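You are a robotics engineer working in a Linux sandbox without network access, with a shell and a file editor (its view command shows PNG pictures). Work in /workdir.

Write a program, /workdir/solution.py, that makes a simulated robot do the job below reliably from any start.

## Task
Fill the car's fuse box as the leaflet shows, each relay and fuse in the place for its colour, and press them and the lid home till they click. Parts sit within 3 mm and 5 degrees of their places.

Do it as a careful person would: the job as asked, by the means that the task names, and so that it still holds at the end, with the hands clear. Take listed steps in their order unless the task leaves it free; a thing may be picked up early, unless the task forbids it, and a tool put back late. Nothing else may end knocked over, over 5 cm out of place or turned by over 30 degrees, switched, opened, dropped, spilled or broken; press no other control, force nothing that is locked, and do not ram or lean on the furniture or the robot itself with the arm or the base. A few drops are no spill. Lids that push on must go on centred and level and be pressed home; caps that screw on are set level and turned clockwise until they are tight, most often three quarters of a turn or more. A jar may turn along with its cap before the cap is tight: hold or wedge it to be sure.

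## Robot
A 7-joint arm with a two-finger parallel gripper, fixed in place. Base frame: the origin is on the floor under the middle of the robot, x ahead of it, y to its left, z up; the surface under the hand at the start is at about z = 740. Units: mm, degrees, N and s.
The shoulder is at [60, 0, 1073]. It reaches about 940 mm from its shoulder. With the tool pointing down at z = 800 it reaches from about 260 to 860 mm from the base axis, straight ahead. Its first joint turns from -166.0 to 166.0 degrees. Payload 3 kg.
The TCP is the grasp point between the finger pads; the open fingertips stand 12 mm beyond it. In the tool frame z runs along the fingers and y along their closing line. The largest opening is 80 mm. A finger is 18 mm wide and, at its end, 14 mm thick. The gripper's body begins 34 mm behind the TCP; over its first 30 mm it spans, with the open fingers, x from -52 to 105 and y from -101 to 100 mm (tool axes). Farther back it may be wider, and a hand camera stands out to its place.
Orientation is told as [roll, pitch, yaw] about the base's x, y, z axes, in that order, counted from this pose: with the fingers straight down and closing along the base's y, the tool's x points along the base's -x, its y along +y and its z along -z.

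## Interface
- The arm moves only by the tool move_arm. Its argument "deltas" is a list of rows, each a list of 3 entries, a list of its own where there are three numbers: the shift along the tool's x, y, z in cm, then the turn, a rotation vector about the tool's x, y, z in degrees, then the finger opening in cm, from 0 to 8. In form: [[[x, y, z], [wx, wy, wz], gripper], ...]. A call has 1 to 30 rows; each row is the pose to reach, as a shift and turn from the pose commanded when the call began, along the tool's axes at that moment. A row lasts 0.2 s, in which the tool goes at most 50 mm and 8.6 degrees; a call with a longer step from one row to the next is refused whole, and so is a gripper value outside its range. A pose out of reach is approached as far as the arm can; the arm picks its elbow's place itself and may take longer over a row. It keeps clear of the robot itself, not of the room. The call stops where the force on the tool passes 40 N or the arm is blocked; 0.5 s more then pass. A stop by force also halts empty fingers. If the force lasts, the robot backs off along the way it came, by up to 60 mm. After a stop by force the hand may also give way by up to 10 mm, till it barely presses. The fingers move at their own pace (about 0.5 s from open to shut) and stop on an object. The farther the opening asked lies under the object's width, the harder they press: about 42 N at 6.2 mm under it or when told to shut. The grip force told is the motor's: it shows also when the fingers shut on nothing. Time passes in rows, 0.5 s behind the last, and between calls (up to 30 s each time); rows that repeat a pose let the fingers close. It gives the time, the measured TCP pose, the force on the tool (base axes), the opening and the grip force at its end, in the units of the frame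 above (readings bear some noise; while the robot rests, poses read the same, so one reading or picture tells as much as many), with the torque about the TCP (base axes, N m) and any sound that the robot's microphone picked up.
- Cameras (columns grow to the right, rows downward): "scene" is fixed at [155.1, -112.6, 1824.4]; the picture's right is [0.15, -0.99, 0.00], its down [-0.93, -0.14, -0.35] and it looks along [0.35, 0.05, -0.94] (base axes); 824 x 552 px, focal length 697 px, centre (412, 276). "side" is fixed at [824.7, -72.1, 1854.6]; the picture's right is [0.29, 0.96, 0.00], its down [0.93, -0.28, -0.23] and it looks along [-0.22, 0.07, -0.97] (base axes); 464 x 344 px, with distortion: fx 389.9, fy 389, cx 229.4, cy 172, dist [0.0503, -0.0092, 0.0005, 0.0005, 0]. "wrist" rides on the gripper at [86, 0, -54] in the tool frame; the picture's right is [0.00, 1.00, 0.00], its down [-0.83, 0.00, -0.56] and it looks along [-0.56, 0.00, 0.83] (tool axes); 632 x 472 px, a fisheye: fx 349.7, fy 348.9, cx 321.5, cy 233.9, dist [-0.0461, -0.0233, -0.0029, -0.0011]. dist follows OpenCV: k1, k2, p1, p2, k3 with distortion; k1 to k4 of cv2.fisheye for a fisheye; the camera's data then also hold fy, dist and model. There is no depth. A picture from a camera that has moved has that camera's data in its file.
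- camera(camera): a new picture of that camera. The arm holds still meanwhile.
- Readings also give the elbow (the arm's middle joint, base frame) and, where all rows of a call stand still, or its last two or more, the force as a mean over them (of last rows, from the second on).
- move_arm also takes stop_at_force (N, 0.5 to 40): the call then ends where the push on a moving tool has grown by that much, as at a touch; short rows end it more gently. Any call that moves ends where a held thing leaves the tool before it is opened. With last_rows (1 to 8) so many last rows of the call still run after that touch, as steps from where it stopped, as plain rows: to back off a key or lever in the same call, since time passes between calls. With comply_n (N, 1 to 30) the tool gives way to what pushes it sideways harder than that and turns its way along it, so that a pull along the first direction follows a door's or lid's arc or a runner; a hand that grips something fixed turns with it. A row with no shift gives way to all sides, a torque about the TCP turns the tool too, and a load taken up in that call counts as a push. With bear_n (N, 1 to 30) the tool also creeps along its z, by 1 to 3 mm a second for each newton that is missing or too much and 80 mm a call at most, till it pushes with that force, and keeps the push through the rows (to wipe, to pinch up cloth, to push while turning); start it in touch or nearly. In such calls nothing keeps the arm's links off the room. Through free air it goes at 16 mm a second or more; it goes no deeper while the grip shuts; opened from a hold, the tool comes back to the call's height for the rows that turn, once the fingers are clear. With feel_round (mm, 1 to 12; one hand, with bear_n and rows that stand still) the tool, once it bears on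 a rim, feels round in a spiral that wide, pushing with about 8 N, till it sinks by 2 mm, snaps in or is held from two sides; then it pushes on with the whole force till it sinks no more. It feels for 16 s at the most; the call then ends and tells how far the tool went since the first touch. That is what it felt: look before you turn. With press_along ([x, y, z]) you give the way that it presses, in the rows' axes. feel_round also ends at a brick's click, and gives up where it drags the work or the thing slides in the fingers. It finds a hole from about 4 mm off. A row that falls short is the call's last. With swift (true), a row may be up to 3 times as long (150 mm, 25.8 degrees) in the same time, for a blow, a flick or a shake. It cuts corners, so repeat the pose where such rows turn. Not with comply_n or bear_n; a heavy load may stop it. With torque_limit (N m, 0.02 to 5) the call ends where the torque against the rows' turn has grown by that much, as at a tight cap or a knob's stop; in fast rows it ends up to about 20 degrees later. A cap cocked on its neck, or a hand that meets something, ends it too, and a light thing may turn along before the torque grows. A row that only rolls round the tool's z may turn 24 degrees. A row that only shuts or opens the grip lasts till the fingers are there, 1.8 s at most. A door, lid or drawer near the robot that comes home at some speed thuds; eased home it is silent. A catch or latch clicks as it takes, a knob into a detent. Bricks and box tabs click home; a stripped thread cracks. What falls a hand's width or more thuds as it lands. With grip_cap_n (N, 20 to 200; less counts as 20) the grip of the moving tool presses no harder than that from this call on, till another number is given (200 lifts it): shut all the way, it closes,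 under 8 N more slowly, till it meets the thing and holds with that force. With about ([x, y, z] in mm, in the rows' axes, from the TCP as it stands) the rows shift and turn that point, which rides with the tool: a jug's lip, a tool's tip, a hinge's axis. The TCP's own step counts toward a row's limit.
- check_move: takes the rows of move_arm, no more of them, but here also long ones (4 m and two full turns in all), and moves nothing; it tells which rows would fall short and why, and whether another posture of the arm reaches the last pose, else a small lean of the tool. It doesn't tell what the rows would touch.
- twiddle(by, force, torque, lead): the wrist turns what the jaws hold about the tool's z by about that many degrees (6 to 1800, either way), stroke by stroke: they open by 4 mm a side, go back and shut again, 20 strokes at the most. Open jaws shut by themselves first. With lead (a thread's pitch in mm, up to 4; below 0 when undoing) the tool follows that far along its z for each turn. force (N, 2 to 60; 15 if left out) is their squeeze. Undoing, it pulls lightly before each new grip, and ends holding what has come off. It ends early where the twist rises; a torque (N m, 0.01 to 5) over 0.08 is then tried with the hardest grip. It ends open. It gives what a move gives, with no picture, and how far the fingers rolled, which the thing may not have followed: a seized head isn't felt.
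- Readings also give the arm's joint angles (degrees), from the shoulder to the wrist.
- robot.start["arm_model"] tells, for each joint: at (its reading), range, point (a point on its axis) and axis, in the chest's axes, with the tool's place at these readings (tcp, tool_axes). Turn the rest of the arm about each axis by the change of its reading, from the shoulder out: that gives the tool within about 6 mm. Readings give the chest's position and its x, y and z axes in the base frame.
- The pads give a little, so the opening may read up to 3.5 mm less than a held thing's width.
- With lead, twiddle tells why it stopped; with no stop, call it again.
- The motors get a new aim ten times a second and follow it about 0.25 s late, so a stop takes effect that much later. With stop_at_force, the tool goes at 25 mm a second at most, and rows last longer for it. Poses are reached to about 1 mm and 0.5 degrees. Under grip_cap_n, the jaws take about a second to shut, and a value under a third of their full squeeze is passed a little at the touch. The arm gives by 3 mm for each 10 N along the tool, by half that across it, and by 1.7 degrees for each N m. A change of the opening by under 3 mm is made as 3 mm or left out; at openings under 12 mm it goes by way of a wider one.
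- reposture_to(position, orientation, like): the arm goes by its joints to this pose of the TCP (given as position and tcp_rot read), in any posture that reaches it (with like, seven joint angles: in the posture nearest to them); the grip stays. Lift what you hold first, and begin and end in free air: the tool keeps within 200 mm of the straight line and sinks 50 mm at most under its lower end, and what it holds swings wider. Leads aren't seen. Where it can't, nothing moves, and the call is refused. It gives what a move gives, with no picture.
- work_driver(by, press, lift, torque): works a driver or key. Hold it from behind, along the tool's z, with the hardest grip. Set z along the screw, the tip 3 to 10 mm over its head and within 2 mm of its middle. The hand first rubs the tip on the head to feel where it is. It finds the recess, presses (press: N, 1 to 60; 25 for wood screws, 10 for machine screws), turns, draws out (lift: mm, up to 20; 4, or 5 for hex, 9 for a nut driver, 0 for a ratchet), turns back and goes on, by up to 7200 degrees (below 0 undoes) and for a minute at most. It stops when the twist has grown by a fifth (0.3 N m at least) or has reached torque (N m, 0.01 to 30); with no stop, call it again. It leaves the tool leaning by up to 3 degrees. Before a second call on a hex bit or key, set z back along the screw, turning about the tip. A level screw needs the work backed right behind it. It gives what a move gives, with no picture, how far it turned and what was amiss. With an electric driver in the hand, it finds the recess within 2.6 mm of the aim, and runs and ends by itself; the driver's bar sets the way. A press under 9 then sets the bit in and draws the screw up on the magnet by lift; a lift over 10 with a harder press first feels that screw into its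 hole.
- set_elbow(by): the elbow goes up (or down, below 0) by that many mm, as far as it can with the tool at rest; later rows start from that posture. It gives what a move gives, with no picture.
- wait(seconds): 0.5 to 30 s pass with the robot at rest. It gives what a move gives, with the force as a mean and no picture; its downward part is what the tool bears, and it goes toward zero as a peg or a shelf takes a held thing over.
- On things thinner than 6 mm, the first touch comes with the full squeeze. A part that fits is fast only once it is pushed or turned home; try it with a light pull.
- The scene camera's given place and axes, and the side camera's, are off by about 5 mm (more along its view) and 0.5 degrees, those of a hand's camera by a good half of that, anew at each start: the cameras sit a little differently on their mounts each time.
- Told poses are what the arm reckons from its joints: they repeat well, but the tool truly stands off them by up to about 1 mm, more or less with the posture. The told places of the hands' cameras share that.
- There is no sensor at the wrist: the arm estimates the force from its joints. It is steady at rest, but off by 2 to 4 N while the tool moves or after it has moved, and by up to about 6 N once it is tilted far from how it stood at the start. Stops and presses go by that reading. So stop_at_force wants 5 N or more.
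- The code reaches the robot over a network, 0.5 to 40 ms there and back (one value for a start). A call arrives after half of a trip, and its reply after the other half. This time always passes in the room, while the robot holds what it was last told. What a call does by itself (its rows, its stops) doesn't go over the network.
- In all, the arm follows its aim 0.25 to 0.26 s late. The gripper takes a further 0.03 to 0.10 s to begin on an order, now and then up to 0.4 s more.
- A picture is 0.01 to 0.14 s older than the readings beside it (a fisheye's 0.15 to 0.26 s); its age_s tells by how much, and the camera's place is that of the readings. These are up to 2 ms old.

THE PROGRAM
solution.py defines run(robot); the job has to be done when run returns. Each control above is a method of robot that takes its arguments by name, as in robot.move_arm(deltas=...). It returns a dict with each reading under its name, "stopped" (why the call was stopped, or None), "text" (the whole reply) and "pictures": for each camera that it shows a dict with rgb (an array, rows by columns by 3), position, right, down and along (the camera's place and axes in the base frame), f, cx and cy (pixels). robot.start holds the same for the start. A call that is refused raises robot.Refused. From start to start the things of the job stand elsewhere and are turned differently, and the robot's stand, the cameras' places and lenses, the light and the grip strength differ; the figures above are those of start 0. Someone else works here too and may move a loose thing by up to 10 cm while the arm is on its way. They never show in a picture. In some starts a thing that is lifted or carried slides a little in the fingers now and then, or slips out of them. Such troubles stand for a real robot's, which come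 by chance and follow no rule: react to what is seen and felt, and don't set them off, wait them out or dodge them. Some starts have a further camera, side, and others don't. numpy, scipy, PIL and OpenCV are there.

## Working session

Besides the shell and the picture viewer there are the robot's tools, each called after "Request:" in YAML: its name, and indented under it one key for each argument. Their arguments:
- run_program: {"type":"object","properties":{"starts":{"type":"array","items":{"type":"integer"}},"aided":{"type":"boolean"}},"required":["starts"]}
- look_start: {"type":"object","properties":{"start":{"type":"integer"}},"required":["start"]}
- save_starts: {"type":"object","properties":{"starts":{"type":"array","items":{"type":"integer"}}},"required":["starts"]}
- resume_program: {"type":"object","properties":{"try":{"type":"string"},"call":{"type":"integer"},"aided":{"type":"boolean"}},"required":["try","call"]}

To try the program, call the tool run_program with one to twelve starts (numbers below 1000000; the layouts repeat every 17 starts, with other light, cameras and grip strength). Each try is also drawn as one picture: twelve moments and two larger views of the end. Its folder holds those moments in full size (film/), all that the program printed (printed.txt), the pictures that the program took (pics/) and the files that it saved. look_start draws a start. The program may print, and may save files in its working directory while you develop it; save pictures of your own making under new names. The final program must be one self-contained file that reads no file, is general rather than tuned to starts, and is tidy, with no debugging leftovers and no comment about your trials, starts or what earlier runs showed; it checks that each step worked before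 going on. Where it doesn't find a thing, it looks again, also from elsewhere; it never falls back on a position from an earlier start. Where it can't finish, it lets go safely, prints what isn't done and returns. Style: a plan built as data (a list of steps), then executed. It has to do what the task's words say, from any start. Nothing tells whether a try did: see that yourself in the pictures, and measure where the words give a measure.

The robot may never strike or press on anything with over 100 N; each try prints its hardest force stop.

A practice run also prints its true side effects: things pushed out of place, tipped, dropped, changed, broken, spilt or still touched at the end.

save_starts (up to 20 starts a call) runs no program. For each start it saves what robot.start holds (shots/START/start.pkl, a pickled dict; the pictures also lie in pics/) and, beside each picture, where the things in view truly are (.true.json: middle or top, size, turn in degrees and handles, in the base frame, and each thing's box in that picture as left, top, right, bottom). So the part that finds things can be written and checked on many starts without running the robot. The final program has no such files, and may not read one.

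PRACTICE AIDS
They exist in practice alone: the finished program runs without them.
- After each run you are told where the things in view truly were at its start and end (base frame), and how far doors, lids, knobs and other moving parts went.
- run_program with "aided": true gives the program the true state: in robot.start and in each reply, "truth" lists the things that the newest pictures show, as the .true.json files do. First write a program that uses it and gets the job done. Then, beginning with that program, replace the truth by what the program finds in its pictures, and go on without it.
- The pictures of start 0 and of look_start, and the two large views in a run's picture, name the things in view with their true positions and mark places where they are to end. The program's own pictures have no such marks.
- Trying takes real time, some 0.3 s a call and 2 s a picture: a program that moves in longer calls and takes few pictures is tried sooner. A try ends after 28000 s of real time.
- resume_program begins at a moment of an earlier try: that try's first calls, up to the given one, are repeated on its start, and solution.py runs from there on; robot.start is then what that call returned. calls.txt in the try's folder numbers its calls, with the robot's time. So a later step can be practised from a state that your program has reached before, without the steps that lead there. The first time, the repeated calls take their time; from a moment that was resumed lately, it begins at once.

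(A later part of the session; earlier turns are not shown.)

```bash
cd /workdir; cat src/80_job.py
```

```text
# ---------------------------------------------------------------- the job

# Rounded edges make a held part seem farther from the camera than it is (mm), and the pockets'
# inner edges make the box seem shifted toward the row that the camera is over (per mm off its middle).
PART_BIAS, POCKET_BIAS = 0.8, 0.02


def squeezed(item, pose, width):
    """Where a thing comes to lie in the tool frame as the fingers close on it down to this width."""
    body = corners(*HANDLE) if item.name == "lid" else item.kind.corners
    axis = np.argmax(np.abs(pose.R[1]))
    askew = np.cross(pose.R[:, axis] * np.sign(pose.R[1, axis]), [0, 1, 0])
    turns = spin(np.outer(np.linspace(1, 0, 21), np.degrees(np.arcsin(norm(askew))) * unit(askew))) @ pose.R
    spans = turns[:, 1] @ body.T
    k = np.argmin(np.abs(np.ptp(spans, axis=1) - width - 0.8) + 0.02 * np.arange(21))
    middle = pose.apply(body.mean(axis=0)) if item.name == "lid" else pose.p
    place = middle - turns[k] @ pose.inverse().apply(middle)
    place[1] = -(spans[k].max() + spans[k].min()) / 2
    return Pose(place, turns[k])


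class Job:
    """The moves that handle things. Each step is called again until it says that it is done."""

    def __init__(self, robot, parts):
        self.arm = Arm(robot)
        self.scene = Scene(self.arm, parts)
        self.in_work = None
        self.stale = True

    # ---- small moves

    def study(self, target, plan, height=170.0):
        """Two pictures of a target: one from aside, then one between the open fingers over the planned grasp."""
        scene = self.scene
        self.arm.grip(56)
        if plan is None:
            first = scene.look_close(target, [], height)
            return [first, scene.look_close(target, [first.hand], height)]
        above = within_reach(plan.hand.shifted(50 * upward(plan.hand.R)).backed(25))
        first = scene.look_close(target, [above], height)
        with scene.trying(plan.hand):
            scene.travel(above)
        return [first, scene.look()]

    def line_up(self, goal):
        if norm(goal.p - self.arm.aim.p) > 70 or norm(turn_between(self.arm.aim.R, goal.R)) > 10:
            self.scene.travel(goal)
        else:
            self.scene.move(straight(self.arm.aim, goal, 15))
        self.arm.settle(goal)

    def ease(self, goal):
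        """Come gently onto the goal; gives how far above it the hand met something.

        The force is only an estimate, so a touch counts once it has been felt twice at the same height."""
        arm, short = self.arm, np.inf
        aim = Pose(goal.p + arm.aim.p - arm.pose.p, arm.aim.R @ arm.pose.R.T @ goal.R)
        for force in (8, 9, 10, 11):
            if arm.line(aim, 2.0, stop_at_force=force):
                return 0.0
            if self.scene.held is not None and arm.width < 5:
                raise Setback(f"the {self.scene.held.name} has slipped out")
            before, short = short, max(0.01, arm.pose.p[2] - goal.p[2])
            log("  touch", force, short, arm.force)
            if before - short < 2 or short < 1:
                break
        return short

    def lower(self, goal, distance=30.0):
        self.line_up(goal.shifted(distance * upward(goal.R)))
        return self.ease(goal)

    def rise(self, distance=35.0):
        aim = self.arm.aim
        self.scene.move(straight(aim, within_reach(aim.shifted(distance * upward(aim.R))), 8))

    def close_on(self, item, opening, force):
        arm, scene = self.arm, self.scene
        arm.grip(0, force)
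        log("  width", arm.width, arm.force)
        if arm.width < 5:
            arm.grip(opening)
            raise (Moved if item is scene.lid else Setback)(f"the fingers missed the {item.name}")
        scene.held, scene.in_hand = item, squeezed(item, arm.pose.inverse() @ item.pose, arm.width)

    def take(self, item, grasp):
        """Close the hand on a part or the lid and lift it."""
        self.arm.grip(grasp.opening)
        with self.scene.trying(grasp.hand):
            short = self.lower(grasp.hand)
            log("take", item.name, grasp.force, grasp.cost, np.array(hand_angles(grasp.hand.R)).round(),
                "short", short, "off", self.arm.pose.p - grasp.hand.p, "width", grasp.width)
            if short > 2.5:
                raise Setback(f"the hand met something beside the {item.name}")
            self.close_on(item, grasp.opening, grasp.force)
            self.rise()

    def let_go(self, opening):
        scene = self.scene
        scene.held.pose = self.arm.pose @ scene.in_hand
        scene.held = None
        self.arm.grip(opening)
        self.rise()

    def bottomed(self):
        """Whether it is the fingertips that bear on the box rather than the held part."""
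        tips = Relief.fingers(self.arm.pose, self.arm.width)
        return self.scene.held is not self.scene.lid and tips[:, 2].min() < BOX_TOP + 1.0

    def regrip(self):
        """Take a part that stands in its pocket a little higher."""
        arm, scene = self.arm, self.scene
        arm.line(Pose(arm.pose.p + 0.5 * UP, arm.aim.R), 2.0)
        place = arm.pose @ scene.in_hand
        arm.grip(arm.width + 7)
        arm.line(arm.aim.shifted(3 * UP), 1.5)
        arm.grip(0)
        scene.in_hand = arm.pose.inverse() @ place
        log("  regrip", arm.width)

    def press(self, home, lead_in):
        """Push the held thing down to its home, working it round if it catches; True once it has clicked."""
        arm, start = self.arm, self.arm.aim
        if self.ease(home.shifted(lead_in * UP)) > 0.5:
            log("  met", arm.pose.p - home.p, arm.force)
            self.scene.move(straight(arm.aim, start, 6))
            return False
        arm.settle(home.shifted(lead_in * UP))
        heard, idle = len(arm.sounds), arm.force[2]
        down = -(UP + 0.2 * level(azimuth(home.p)))

        def clicked():
            return any("snap" in sound or "click" in sound for sound in arm.sounds[heard:])

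        def push(limit):
            while not clicked() and (force := arm.force[2] - idle) < limit and arm.aim.p[2] > home.p[2] - 19:
                way = down if force > 4 else 0.2 * (home.p - arm.pose.p) * [1, 1, 0] - UP
                step = np.clip(0.3 * (limit + 3 - force), 1.2, 2.4) * way
                if not arm.line(arm.aim.shifted(step), 1.2):
                    break
                log("    push", arm.pose.p - home.p, arm.force)

        push(23)
        for radius, limit in ((1.5, 28), (2.8, 32)):
            if not clicked() and arm.width > 5 and self.bottomed():
                self.regrip()
                push(23)
            if not clicked() and arm.width > 5:
                middle = arm.aim.shifted(-4.5 * down)
                arm.follow([middle] + [middle.shifted(radius * level(angle)) for angle in range(0, 391, 30)] + [middle])
                push(limit)
        log("  press", arm.pose.p - home.p, arm.force, arm.width, arm.sounds[heard:], arm.reading["stopped"])
        if clicked():
            arm.line(arm.aim.shifted(1.5 * down), 1.0)
        arm.line(Pose(arm.pose.p + 0.5 * UP, arm.aim.R), 2.0)
        if not clicked():
            self.scene.move(straight(arm.aim, start, 4))
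        return clicked()

    def put_down(self):
        """Set the held part down on the bare table, however it lies in the fingers."""
        arm, scene = self.arm, self.scene
        hand = plan_free_spot(arm.aim.p, scene.relief(), arm.width + 14, scene.failures)
        if hand is None:
            raise Moved("there is no free place on the table")
        scene.travel(hand.shifted(55 * UP))
        self.lower(hand, 45)
        log("put down", arm.pose.p)
        self.let_go(arm.width + 14)

    def recover(self):
        """After a setback: get clear, and note whether the held thing has been lost."""
        arm, scene = self.arm, self.scene
        if scene.held is not None:
            arm.grip(0, arm.squeeze)
        if scene.held is not None and arm.width < 5:
            item, scene.held = scene.held, None
            item.pose = arm.pose @ scene.in_hand
            if item is scene.lid:
                self.stale = True
            else:
                item.pose = Pose(np.append(item.pose.p[:2], ground(item.pose.p, scene.supports) + 8), item.pose.R)
                item.slips += 1
        if arm.aim.p[2] < 900:
            arm.line(within_reach(arm.aim.shifted(35 * upward(arm.aim.R))), 8)
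        if scene.held is None:
            arm.grip(max(arm.opening, 50))

    # ---- parts

    def seats(self, kind, pocket):
        """The two ways round in which a part sits in a pocket, in the box's frame."""
        return [Pose(np.array([*pocket, kind.seat - TABLE]), turn("z", yaw)) for yaw in (0, 180)]

    def plan_for(self, part, pocket):
        """The best next move for a loose part: take it by the head, lift it anyhow or drag it."""
        relief = self.scene.relief(without=part)
        if pry := plan_pry(part, relief, self.scene.standing):
            return pry
        seats = [self.scene.box.pose @ seat for seat in self.seats(part.kind, pocket)]
        head = plan_head_grasp(part, relief, seats, self.scene.failures)
        if head and head.cost < 3.0:
            return head
        lift = plan_lift(part, relief, self.scene.failures)
        drag = None if lift and lift.cost < 1.5 or part.drags > 5 else plan_drag(part, relief, self.scene.failures)
        plans = [replace(plan, cost=plan.cost + extra)
                 for plan, extra in ((head, -2.0), (lift, 0.0), (drag, 0.4 + 1.5 * part.drags)) if plan]
        return min(plans, key=lambda plan: plan.cost, default=None)

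    def pick(self, part, pocket):
        scene = self.scene
        scene.locate(part, self.study(part.pose.p, self.plan_for(part, pocket)))
        plan = self.plan_for(part, pocket)
        if plan is None:
            raise Stuck(f"there is no way to get at the {part.name}")
        {Grasp: self.take, Drag: self.drag, Pry: self.pry}[type(plan)](part, plan)

    def drag(self, part, plan):
        arm = self.arm
        arm.grip(0)
        self.scene.failures.append(plan.hand)
        part.drags += 1
        short = self.lower(plan.hand.shifted(-11 * UP))
        log("drag", part.name, plan.cost, plan.shift, np.array(hand_angles(plan.hand.R)).round(), "short", short)
        if 0 < short < 17:
            start = arm.aim.shifted(-3 * UP)
            arm.line(start, 1.0)
            sink = max(0.0, part.pose.p[2] - part.kind.half[0] - TABLE) if abs(part.pose.R[2, 0]) > 0.7 else 0.0
            arm.line(start.shifted(plan.shift - min(sink, 4) * UP), 4.0, stop_at_force=14)
            log("  dragged", arm.pose.p - start.p, arm.force, arm.reading["stopped"])
            part.pose = part.pose.shifted(0.9 * (arm.pose.p - start.p) * [1, 1, 0])
        self.rise()
        arm.grip(50)

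    def pry(self, part, plan):
        """Lever a jammed part up, slowly so that it does not slide in the pads; keep it if it comes free."""
        arm, scene = self.arm, self.scene
        arm.grip(plan.opening)
        short = self.lower(plan.hand.shifted(-9 * UP))
        log("pry", part.name, part.pose.p, plan.cost, "short", short, arm.force)
        if abs(short - 9) > 3:
            raise Setback(f"the fingertips did not land beside the {part.name}")
        start = arm.aim.shifted(-5.5 * UP)
        self.close_on(part, plan.opening, 200.0)
        arm.line(start, 2.0)
        fulcrum, idle = plan.fulcrum + start.p - plan.hand.p, arm.torque
        rocked = arm.follow([start.rocked(fulcrum, share * plan.rock) for share in np.linspace(0, 1, 76)])
        log("   rock", arm.pose.p - plan.hand.p, arm.force, idle, arm.torque, dot(arm.torque - idle, unit(plan.rock)), arm.width)
        if rocked and plan.depth < 8 and abs(dot(arm.torque - idle, unit(plan.rock))) < 0.52:
            return self.rise()
        start, back = Pose(arm.pose.p, arm.aim.R), arm.aim.R @ turn_between(arm.aim.R, start.R)
        arm.follow([start.rocked(start.p - 22 * UP, share * back) for share in np.linspace(0, 1, 27)])
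        self.let_go(plan.opening)

    def lay(self, part):
        """Set the held part down on the lid, from where the hand can take it by the head."""
        arm, scene = self.arm, self.scene

        def plan():
            relief, rests = scene.relief(), scene.lid.pose @ berths(part.kind)
            return plan_lay(part.kind, scene.in_hand, arm.width, rests, berth_costs(rests, relief, scene.failures), relief)

        if release := plan():
            scene.travel(release.hand.shifted(45 * UP))
            scene.check_things([scene.measure_held()], scene.lid.pose.p)
            release = plan()
        if release is None:
            return self.put_down()
        short = self.lower(release.hand, 16)
        log("lay", part.name, release.cost, np.array(hand_angles(release.hand.R)).round(), "short", short)
        self.let_go(release.opening)

    def insert(self, part, pocket):
        """Push the held part into its pocket, or lay it down if the hand holds it the wrong way for that."""
        arm, scene = self.arm, self.scene
        seats = self.seats(part.kind, pocket)
        clear = BOX_TOP + 7 - (part.kind.seat - part.kind.tip)
        offset = 0.8 * level(137.0 * part.misses) * (part.misses > 1)

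        def way_in():
            return plan_seating(part.kind, scene.in_hand, arm.width, [scene.box.pose @ seat for seat in seats], scene.relief())

        def home(box):
            seat = box @ seats[way]
            hand = Pose(seat.p, turn("z", seat.yaw)) @ scene.in_hand.inverse()
            return hand.shifted(-PART_BIAS * level(hand.yaw) - POCKET_BIAS * pocket[1] * box.R[:, 1] + offset)

        if abs(np.ptp(scene.in_hand.apply(part.kind.corners)[:, 1]) - arm.width - 1) > 4:
            return self.put_down()
        if (way := way_in()) is not None:
            scene.inspect(home(scene.box.pose).shifted((clear + 25) * UP))
        if (way := way_in()) is None:
            return self.lay(part)
        scene.travel(home(scene.box.pose).shifted((clear + 12) * UP))
        self.line_up(home(scene.box.pose).shifted(clear * UP))
        view = scene.look()
        goal = home(scene.sight_box(view))
        if scene.has_slid(view):
            raise Setback(f"the {part.name} has slid in the fingers")
        self.line_up(goal.shifted(clear * UP))
        log("insert", part.name, np.array(hand_angles(goal.R)).round(), goal.p)
        if not self.press(goal, 12.0):
            part.misses += 1
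            if part.misses % 2 == 0:
                self.put_down()
            raise Setback(f"the {part.name} did not click")
        self.let_go(arm.width + 8)
        scene.seated[part] = seats[way]

    # ---- the steps

    def fit(self, kind, colour, pocket):
        scene = self.scene
        if scene.held is not None:
            self.insert(scene.held, pocket)
        else:
            if self.in_work is None or self.in_work.pose is None:
                found = [part for part in scene.loose if (part.kind, part.colour) == (kind, colour) and part.pose]
                if not found:
                    raise Missing(f"no {colour} {kind.name} is to be seen")
                self.in_work = min(found, key=lambda part: getattr(self.plan_for(part, pocket), "cost", np.inf))
            self.pick(self.in_work, pocket)
        if self.in_work in scene.seated:
            self.in_work = None
            return True
        return False

    def take_lid(self):
        scene = self.scene

        def plan():
            grasp = plan_lid_grasp(scene.lid, scene.relief(), self.scene.failures)
            if grasp is None:
                raise Moved("the lid's handle is out of reach")
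            return grasp

        views = self.study(scene.lid.pose.apply(LID_HEIGHT * UP), plan(), 200.0)
        scene.check_things(views, scene.lid.pose.p)
        scene.lid.pose, quality = fit_shape(LID, scene.lid.pose, views, ANYHOW, (3, 2, 1.2))
        log("lid", quality, scene.lid.pose.p, scene.lid.pose.R[2])
        if quality < 0.24:
            raise Moved("the lid is not where it was")
        self.take(scene.lid, plan())

    def park_lid(self):
        scene = self.scene
        if scene.held is None:
            self.take_lid()

        def plan():
            hand = plan_station(scene.box, [part for part in scene.loose if part.pose], scene.relief(), scene.in_hand, self.scene.failures)
            if hand is None:
                raise Moved("there is no free place for the lid")
            return hand

        scene.measure_held()
        hand = plan()
        station = hand @ scene.in_hand
        scene.travel(hand.shifted(30 * UP))
        scene.measure_held()
        hand = station @ scene.in_hand.inverse()
        short = self.lower(hand.shifted(-3 * UP), 20)
        log("park", station.p, station.yaw, "short", short)
        if short > 8:
            self.scene.failures.append(hand)
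            raise Setback("the lid met something where it was to stand")
        self.let_go(30)
        scene.lid.pose = flat_pose(*scene.lid.pose.p[:2], scene.lid.pose.yaw)
        return True

    def close_lid(self):
        arm, scene = self.arm, self.scene
        if scene.held is None:
            self.take_lid()
        box = scene.box.pose
        for attempt in range(5):
            homes = stack([flat_pose(*box.p[:2], box.yaw + flip, box.p[2] + 31) for flip in (0, 180)]) @ scene.in_hand.inverse()
            home = homes[np.argmin(strain(homes) + 0.001 * np.abs(posture(homes).angles[:, 4]))]
            above = home.shifted(48 * UP)
            settled = attempt and norm(above.p - arm.pose.p) < 2.5 and norm(turn_between(arm.pose.R, above.R)) < 1.5
            if not attempt:
                scene.travel(above.shifted(10 * UP))
            self.line_up(above)
            if settled:
                break
            box = scene.sight_box(scene.measure_held())
        log("close", home.p)
        if not self.press(home, 10.0):
            raise Setback("the lid did not click")
        self.let_go(30)
        return True

    def withdraw(self):
        self.arm.grip(80)
        self.rise(120)
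        return True

    def empty_hand(self):
        if self.scene.held is not None:
            self.park_lid() if self.scene.held is self.scene.lid else self.put_down()
        return True

    def carry_out(self, step):
        """Work at a step through its setbacks; gives what stood in its way, or None once it is done."""
        self.in_work, setbacks, in_a_row = self.scene.held, [], 0
        for part in self.scene.loose:
            part.drags = 0
        for _ in range(40):
            try:
                if self.stale:
                    if self.scene.held is not None and self.scene.held is self.scene.lid:
                        self.park_lid()
                    self.scene.survey()
                    self.stale = False
                if step.action(self, *step.arguments):
                    return None
                in_a_row = 0
            except (Setback, self.arm.robot.Refused, ValueError) as setback:
                log("!!!!!", setback, self.arm.pose.p, self.arm.force, self.arm.elbow_drift)
                log(*([] if isinstance(setback, Setback) else [__import__("traceback").format_exc()]))
                setbacks.append(setback)
                in_a_row += 1
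                self.stale |= isinstance(setback, Moved) or in_a_row % 4 == 0
                self.recover()
                if len(setbacks) > 12 or sum(isinstance(other, Stuck) for other in setbacks) > 1:
                    return str(setback)
        return "the moves made no headway"


@dataclass(frozen=True)
class Step:
    """One step of the plan; those of the same stage may be taken in any order."""
    stage: int
    title: str
    action: object
    arguments: tuple = ()


RELAYS = ["white", "black", "blue", "black", "green"]
FUSES = ["blue", "orange", "yellow", "green", "yellow", "red", "green", "orange"]
FILLING = ([(RELAY, colour, pocket) for colour, pocket in zip(RELAYS, RELAY_POCKETS)]
           + [(FUSE, colour, pocket) for colour, pocket in zip(FUSES, FUSE_POCKETS)])
PLAN = ([Step(0, "stand the lid on the table as a rest", Job.park_lid)]
        + [Step(1 if kind is RELAY else 2, f"press the {colour} {kind.name} home", Job.fit, (kind, colour, pocket))
           for kind, colour, pocket in FILLING]
        + [Step(3, "press the lid home", Job.close_lid), Step(4, "take the hand away", Job.withdraw)])
GIVING_UP = [Step(0, "set down what the hand holds", Job.empty_hand), PLAN[-1]]


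def run(robot):
    """Go through the plan; a step that fails is put off once to the end of its stage."""
    job = Job(robot, [Part(kind, colour) for kind, colour, _ in FILLING])
    todo, put_off = list(PLAN), set()
    while todo:
        step = todo[0]
        log("=====", step.title)
        trouble = job.carry_out(step)
        if trouble is None:
            todo.pop(0)
        elif any([job.carry_out(other) for other in GIVING_UP]) or step in put_off:
            print(f"Cannot {step.title}: {trouble}.")
            print("Not done: " + "; ".join(other.title for other in todo) + ".")
            return
        else:
            put_off.add(step)
            todo.sort(key=lambda other: (other.stage, other is step))
    print("Done.")
```

```bash
cd /workdir; cat src/70_scene.py src/60_space.py
```

```text
# ---------------------------------------------------------------- keeping track of the table

SURVEY = ((480, (-28, 0, 28)), (680, (36, 12, -12, -36)), (400, (-55, -25, 25, 55)))


class Scene:
    """What is known of the things on the table, and the moves that only serve to see them."""

    def __init__(self, arm, parts):
        self.arm = arm
        self.parts = parts
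        self.seated = {}
        self.things = {}
        self.mount = Pose(np.zeros(3), np.eye(3))
        self.wood = self.around = None
        self.held = self.in_hand = None
        self.failures = []
        self.barren = []
        self.berth = 14.0
        self.asides = cycle((0, 40, -40))

    @property
    def box(self):
        return self.things["box"]

    @property
    def lid(self):
        return self.things["lid"]

    @property
    def standing(self):
        return [thing for thing in self.things.values() if thing is not self.held]

    @property
    def supports(self):
        """Whatever a loose part may lie on or hide behind."""
        return self.standing + [Thing(part.name, part.kind.body, self.box.pose @ seat)
                                for part, seat in self.seated.items()]

    @property
    def loose(self):
        return [part for part in self.parts if part not in self.seated and part is not self.held]

    def relief(self, without=None):
        for part, seat in self.seated.items():
            part.pose = self.box.pose @ seat
        return Relief(self.around, [item for item in list(self.things.values()) + self.parts
                                    if item not in (without, self.held) and item.pose is not None])

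    def load(self):
        """Points of the held thing in the tool frame."""
        if self.held is None:
            return np.zeros((0, 3))
        return self.in_hand.apply(np.vstack([surface(low, high, 20) for low, high in self.held.blocks]))

    def move(self, poses, **options):
        if not self.arm.follow(poses, **options):
            raise Setback(f"the arm stopped on its way ({self.arm.reading['stopped'] or 'out of reach'})")
        if self.held is not None and self.arm.width < 5:
            raise Setback(f"the {self.held.name} has slipped out")

    @contextmanager
    def trying(self, hand):
        """Shun this pose of the hand from now on if the moves with it go wrong."""
        try:
            yield
        except Setback:
            self.failures.append(hand)
            raise

    def travel(self, goal, relief=None):
        """Swing over to the goal, as high above the things and as far from the walls as need be."""
        arm = self.arm
        path = sweep(arm.aim, goal)
        if self.around is not None:
            relief = relief or self.relief()
            gaps = self.around.wall_gaps(relief.bulk(path, arm.width, self.load()))
            for outward, gap in zip(self.around.outward, gaps.T):
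                path = path.shifted(-ramp(np.maximum(0, self.berth + 14 - gap), 14)[:, None] * outward)
            lack = np.maximum(0, self.berth - relief.room(relief.bulk(path, arm.width, self.load())))
            path = path.shifted((ramp(path.p[:, 2] + lack, 14) - path.p[:, 2])[:, None] * UP)
        path = within_reach(path)
        poses = straight(arm.aim, path[0], 18) if norm(path.p[0] - arm.aim.p) > 0.5 else []
        for k in range(1, len(path.p)):
            poses += straight(path[k - 1], path[k], 46)
        if norm(path.p[-1] - goal.p) > 0.1:
            poses += straight(path[-1], goal, 12)
        arm.raise_elbow()
        try:
            with self.trying(goal):
                self.move(poses)
        except Setback:
            self.berth = min(self.berth + 12, 50)
            raise
        arm.raise_elbow()

    def look(self):
        self.move([self.arm.aim])
        view = View(self.arm.robot.camera(camera="wrist")["pictures"]["wrist"], self.arm.pose, self.arm.width)
        view.camera = view.told @ self.mount
        return view

    def look_down(self, place, yaw):
        """A picture from high above with this place of the table near its middle."""
        goal = within_reach(Pose(np.append((place - 50 * level(yaw))[:2], 1030.0), hand_turn(yaw)))
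        if self.arm.aim.p[2] < 1000 and self.around is None:
            self.move(straight(self.arm.aim, within_reach(Pose(np.append(self.arm.aim.p[:2], 1030.0), self.arm.aim.R))))
        if self.around is not None:
            goal = goal.shifted(-np.maximum(0, 40 - self.around.wall_gaps(Relief.body(goal))) @ self.around.outward)
        self.travel(goal)
        return self.look()

    def look_close(self, target, hands, height=170.0):
        """A picture of the target from nearby, from another side than these hands see it from."""
        relief = self.relief()
        goal = plan_view(target, self.arm.aim, relief, self.arm.width, self.load(), self.standing,
                         [hand.apply(CAMERA_ON_HAND) for hand in hands], height, self.failures)
        if goal is None:
            return self.look_down(target, azimuth(target))
        self.travel(goal, relief)
        return self.look()

    def first_bearing(self):
        """The direction in which to look for the box."""
        if "box" in self.things:
            return azimuth(self.box.pose.p)
        bearing = azimuth(self.arm.aim.p)
        views = [View(self.arm.robot.camera(camera="scene")["pictures"]["scene"])]
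        pose, quality = search_shape(BOX, views, SHOULDER + 450 * level(bearing), 560)
        return azimuth(pose.p) if quality > 0.4 else bearing

    def find_things(self, views, middle):
        """The box and the stands, as far as the pictures show them."""
        found = {}
        for name, shape, needed in FIXTURES:
            pose, quality = search_shape(shape, views, middle, 600, list(found.values()))
            if name in self.things and (pose is None or norm(pose.p - self.things[name].pose.p) > 140):
                near = search_shape(shape, views, self.things[name].pose.p, 140, list(found.values()))
                pose, quality = near if near[1] + 0.25 > quality else (pose, quality)
            log("found", name, pose and pose.p, pose and pose.yaw, quality)
            if quality > needed:
                found[name] = Thing(name, shape, pose)
        return found

    def find_lid(self, views, fixtures, needed):
        """The lid if it stands level anywhere, or leans on something near its last place."""
        around = Surroundings(views, self.wood, fixtures)
        fits = [search_shape(LID, views, fixtures[0].pose.p, 650, fixtures, self.wood, around)]
        if fits[0][1] < 0.45 and "lid" in self.things:
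            for _ in range(3):
                views.append(self.look_close(self.lid.pose.p, [view.hand for view in views[-2:]], 280.0))
            fits.append(search_leaning_lid(self.lid.pose, views, fixtures, Relief(around, fixtures)))
        pose, quality = max(fits, key=lambda fit: fit[1])
        log("found lid", pose and pose.p, pose and pose.yaw, pose and pose.R[2], [round(q, 2) for _, q in fits])
        return Thing("lid", LID, pose) if quality > needed else None

    def survey(self):
        """Look over the whole table afresh."""
        if self.held is None:
            self.arm.grip(80)
        bearing, aside = self.first_bearing(), next(self.asides)
        rounds = [[SHOULDER + r * level(bearing + swing) for swing in swings] for r, swings in SURVEY]
        views, found = [], {}

        def look_round():
            places = sorted(rounds.pop(0), key=lambda place: azimuth(place) * np.sign(bearing - azimuth(self.arm.aim.p)))
            views.extend([self.look_down(place, azimuth(place) + aside) for place in places])

        while rounds and len(found) < len(FIXTURES):
            look_round()
            found = self.find_things(views, SHOULDER + 580 * level(bearing))
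        if "box" not in found:
            raise Missing("the box is nowhere to be seen")
        fixtures, middle = list(found.values()), found["box"].pose.p
        stands = sorted((thing.pose.p for thing in fixtures[1:]), key=lambda place: norm(place - self.arm.aim.p))
        for place, swings in zip(stands, ((-55, 10, 75, 140), (140, 75, 10, -55))):
            views += [self.look_down(place, azimuth(place) + swing + aside / 2) for swing in swings]
        self.mount = fit_mount(fixtures, views, self.mount)
        box = found["box"]
        ways_round = [flat_pose(*box.pose.p[:2], box.pose.yaw + flip) for flip in (0, 180)]
        box.pose, _ = max((fit_shape(BOX, pose, views, ON_TABLE) for pose in ways_round), key=lambda fit: fit[1])
        log("box", box.pose.yaw, [round(fit_shape(BOX, pose, views, ON_TABLE)[1], 2) for pose in ways_round])
        self.mount = fit_mount(fixtures, views, self.mount, (2.5, 1.8, 1.2))
        self.wood = wood_colour(views, middle)
        while not (lid := self.find_lid(views, fixtures, 0.45 if rounds else 0.3)):
            if not rounds:
                raise Missing("the lid is nowhere to be seen")
            look_round()
        self.things = {**found, "lid": lid}
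        self.around = Surroundings(views, self.wood, self.standing)
        for part in self.loose:
            part.pose, part.score = None, 0.0
        self.search(self.loose, views, middle, 620)
        if missing := [part for part in self.loose if part.score < CREDIBLE]:
            while rounds:
                look_round()
            for thing in 2 * self.standing:
                views.append(self.look_close(thing.pose.p + 50 * UP, [view.hand for view in views], 200.0))
            self.search(missing, views, middle, 620)

    def search(self, wanted, views, middle, radius):
        """Find these parts in the pictures, and look closer at those that stay in doubt."""
        for closer in (True, True, False):
            known = [part for part in self.parts if part.pose is not None and part not in wanted + [self.held]]
            for part in wanted:
                part.pose, part.score = None, 0.0
            find_parts(wanted, known, views, middle, radius, self.wood, self.supports, self.around, self.barren)
            log("search", [(part.name, part.pose and part.pose.p.round(), round(part.score, 2)) for part in wanted])
            wanted = [part for part in wanted if part.score < SURE]
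            doubted = [part.pose.p for part in wanted if part.pose is not None]
            if not closer or not doubted:
                break
            for place in doubted:
                views.append(self.look_close(place, [view.hand for view in views]))

    def check_things(self, views, place):
        """Follow small shifts of the things near this place; a setback if one has gone."""
        for thing in self.standing:
            if norm((thing.pose.p - place)[:2]) < 230:
                others = [other for other in self.standing if other is not thing]
                seen = sum(len(m.index) for view in views if (m := match_edges(thing.shape, thing.pose, view, 1, others)))
                if seen > 60:
                    pose, quality = fit_shape(thing.shape, thing.pose, views, ON_TABLE, (4, 2, 1.2), others)
                    log("check", thing.name, seen, quality, pose.p - thing.pose.p, wrap(pose.yaw - thing.pose.yaw))
                    if quality < 0.24:
                        raise Moved(f"the {thing.name} is not where it was")
                    thing.pose = pose

    def measure(self, part, views):
        """Fit the part anew in close pictures; False if they do not show it where it was."""
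        search = PartSearch(part.kind, part.colour, part.pose.p, views, self.wood, self.supports)
        pose, quality = search.track(part.pose)
        log("measure", part.name, len(search.views), quality, pose.p, pose.p - part.pose.p, pose.R[2])
        if quality < 0.45:
            return False
        part.pose = pose
        return True

    def hunt(self, part):
        """Look for a part round the place where it last was."""
        place, views = part.pose.p, []
        for _ in range(4):
            views.append(self.look_close(place, [view.hand for view in views], 260.0))
        self.check_things(views, place)
        self.search([part], views, place, 190)
        if part.score < CREDIBLE:
            self.barren.append((part.name, place))
            raise Moved(f"the {part.name} is not near its last place")

    def locate(self, part, views):
        """Bring the part and its neighbours up to date with close pictures; a setback if it has gone."""
        place = part.pose.p
        self.check_things(views, place)
        if not self.measure(part, views):
            self.hunt(part)
            if norm(part.pose.p - place) > 5:
                raise Setback(f"the {part.name} was not where it had been")
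        for other in self.loose:
            if other is not part and other.pose is not None and norm(other.pose.p - place) < 60:
                self.measure(other, views)

    def fit_held(self, view):
        """The held thing's pose in the fingers, and how much better it fits than the pose known so far."""
        seen = copy(view)
        seen.camera = view.hand.inverse() @ view.camera
        seen.clear = np.ones_like(view.clear)
        fingers = Thing("hand", Shape(hand_blocks(view.opening + 1.5), step=40), Pose(np.zeros(3), np.eye(3)))
        item, known = self.held, self.in_hand
        freedom = np.array([1.0, 0.5, 1.0, 1.0, 3.0, 1.0])
        if item is self.lid:
            pose, quality = max((fit_shape(LID, known.shifted(-slide * view.hand.R[2]), [seen], freedom, (4, 3, 2, 1.2), [fingers])
                                 for slide in (0, -3.5, 3.5, 7, 10.5)),
                                key=lambda fit: fit[1] - 0.006 * norm(fit[0].p - known.p))
            log("  held lid", quality, pose.p, pose.p - known.p, turn_between(known.R, pose.R))
            return pose, 0.0
        patch, ray = Patch(seen, known.p, item.colour, self.wood, []), unit(known.p - seen.camera.p)
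        depth, across, y, tilt = choices(depth=np.arange(-6, 10.1, 2), across=np.arange(-10, 10.1, 0.7),
                                         y=np.arange(-1.5, 1.6, 0.5), tilt=np.arange(-32, 33, 4))
        trials = Pose(known.p + np.stack([depth, y, across], axis=1) @ [ray, [0, 1, 0], np.cross(ray, [0, 1, 0])],
                      turn("y", tilt) @ known.R)
        scores = patch.score(item.kind, trials, 0) / (7 * item.kind.half.sum()) - 0.006 * np.abs(across) - 0.002 * np.abs(tilt)
        groups = [(depth == 0) & (np.abs(across) < 1.5) & (tilt == 0)] + [depth == value for value in np.unique(depth)]
        fits = [fit_shape(item.shape, trials[np.argmax(scores - ~group)], [seen], freedom, (1.2, 0.8), [fingers])
                for group in groups]
        merits = [quality - 0.012 * norm(pose.p - known.p) - 0.003 * norm(turn_between(known.R, pose.R))
                  for pose, quality in fits]
        best = int(np.argmax(merits))
        pose, quality = fits[best]
        log("  held", item.name, quality, pose.p, pose.p - known.p, Rotation.from_matrix(pose.R @ known.R.T).as_rotvec(degrees=True), merits[best] - merits[0])
        return pose, merits[best] - merits[0]

    def has_slid(self, view):
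        """Whether the held part has clearly left its known pose; depth alone is too uncertain to count."""
        pose, gain = self.fit_held(view)
        across = norm(np.cross(pose.p - self.in_hand.p, unit(self.in_hand.p - CAMERA_ON_HAND)))
        return gain > 0.1 and (across > 1.2 or norm(turn_between(self.in_hand.R, pose.R)) > 4)

    def measure_held(self):
        view = self.look()
        self.in_hand, _ = self.fit_held(view)
        self.held.pose = view.hand @ self.in_hand
        return view

    def inspect(self, hand):
        """Measure the held part against the bare table, close to this pose of the hand."""
        relief = self.relief()
        self.travel(plan_backdrop(hand, self.in_hand.p, relief, self.arm.width, self.load()) or hand, relief)
        self.measure_held()

    def sight_box(self, view):
        """The box's pose as this one picture shows it, so that the camera's own errors cancel."""
        self.check_things([view], self.box.pose.p)
        hiding = list(self.seated) + [self.held] * (self.held is not None)
        pose, quality = fit_shape(BOX, self.box.pose, [view], np.array([2, 2, 2, 0.3, 0.3, 1]), (2, 1.2, 0.8), hiding)
        log("  box", quality, pose.p - self.box.pose.p, turn_between(self.box.pose.R, pose.R))
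        return pose
# ---------------------------------------------------------------- room for the hand

def surface(low, high, step):
    """Points all over the faces of a block."""
    axes = [np.linspace(a, b, int(np.ceil((b - a) / step)) + 1) for a, b in zip(low, high)]
    points = np.stack(np.meshgrid(*axes), axis=-1).reshape(-1, 3)
    return points[np.any((points == low) | (points == high), axis=1)]


FINGER = np.vstack([surface(*shape, step) for shape, step in zip(hand_blocks(0)[3:6], (3.6, 7, 8))])
BODY = np.vstack([surface(*block((64, 202, 30), z=-64), 10.5), surface(*block((64, 202, 40), z=-104), 22),
                  surface(*block((73, 80, 60), x=68.5, z=-109), 13), surface(*block((21, 70, 60), x=-42.5, z=-106), 14),
                  surface(*block((104, 104, 70), z=-174), 26), surface(*block((124, 124, 110), z=-284), 40)])
WRIST = surface(np.full(3, -70.0), np.full(3, 70.0), 47)
PAD = np.stack(np.meshgrid(np.linspace(-8, 8, 9), [0.0], np.linspace(-4.5, 11.5, 17)), axis=-1).reshape(-1, 3)


def upward(R):
    """The steepest way out from between the pads of a hand so turned."""
    return unit(UP - R[..., 1] * R[..., 2:, 1])


class Relief:
    """The height of the things on the table, each widened by a margin in millimetres."""

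    def __init__(self, around, items, margins=(1, 4, 14)):
        self.around = around
        self.origin = around.grid.origin
        heights = np.full((1601, 1601), TABLE, np.float32)
        for pose, (low, high) in [(item.pose, shape) for item in items for shape in item.blocks]:
            spread = pose.apply(corners(low, high))[:, :2] - self.origin
            (x0, y0), (x1, y1) = np.clip([spread.min(axis=0), spread.max(axis=0) + 2], 0, 1600).astype(int)
            columns, rows = np.meshgrid(np.arange(x0, x1), np.arange(y0, y1))
            above = np.dstack([columns + self.origin[0], rows + self.origin[1], np.full(rows.shape, 2000.0)])
            top = 2000 - entry(pose.inverse().apply(above), -pose.R[2], low, high)
            heights[y0:y1, x0:x1] = np.maximum(heights[y0:y1, x0:x1], top)
        self.tight, self.easy, self.wide = (cv2.dilate(heights, np.ones((2 * m + 1,) * 2, np.uint8)) for m in margins)

    def under(self, points, heights):
        cells = np.clip(np.rint(points[..., :2] - self.origin), 0, 1600).astype(np.int32)
        return heights[cells[..., 1], cells[..., 0]]

    def spacing(self, points):
        """How far these points are from the nearest thing on the table."""
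        grid = self.around.grid
        taken = (self.under(grid.places, self.easy) > TABLE) | self.around.taken
        return sample(np.float32(ndimage.distance_transform_edt(~taken) * grid.cell), grid.cells(points))

    @staticmethod
    def fingers(hands, opening):
        spread = np.asarray(opening)[..., None, None] / 2 * hands.R[..., None, :, 1]
        return np.concatenate([hands.apply(FINGER) + spread, hands.apply(FINGER * [1, -1, 1]) - spread], axis=-2)

    @staticmethod
    def body(hands):
        return np.concatenate([hands.apply(BODY), posture(hands).wrist[..., None, :] + WRIST], axis=-2)

    def gap(self, points, heights):
        """The least height of each set of points over the things."""
        return np.min(points[..., 2] - self.under(points, heights), axis=-1)

    def clutter_gap(self, points):
        """The least height of each set of points over the table and what else stands on it."""
        return np.min(points[..., 2] - self.around.height(points), axis=-1)

    def bulk(self, hands, opening, load):
        """Points all over the hands; load is points of a held thing in the tool frame."""
        return np.concatenate([self.fingers(hands, opening), self.body(hands), hands.apply(load)], axis=-2)

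    def room(self, points):
        """How far each set of points could sink with a wide berth to everything."""
        return np.minimum(self.gap(points, self.wide), self.clutter_gap(points))

    def airy(self, hands, opening, load):
        """Which hands are well clear of everything."""
        points = self.bulk(hands, opening, load)
        return (self.room(points) > 12) & (self.around.off_walls(points) > 30)


def choices(**options):
    """Every combination of the options, as one array for each."""
    return [grid.ravel() for grid in np.meshgrid(*(np.array(v, float) for v in options.values()), indexing="ij")]


def cheapest(costs, judge, batch=200, limit=8000):
    """The best result of judge, which can only add to these costs; tries the cheap entries first."""
    order, best_cost, best = np.argsort(costs)[:limit], np.inf, None
    for start in range(0, len(order), batch):
        index = order[start:start + batch]
        index = index[costs[index] < best_cost]
        if not len(index):
            break
        extra, result = judge(index)
        k = np.argmin(costs[index] + extra)
        if costs[index[k]] + extra[k] < best_cost:
            best_cost = costs[index[k]] + extra[k]
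            best = result(k, best_cost)
    return best
```

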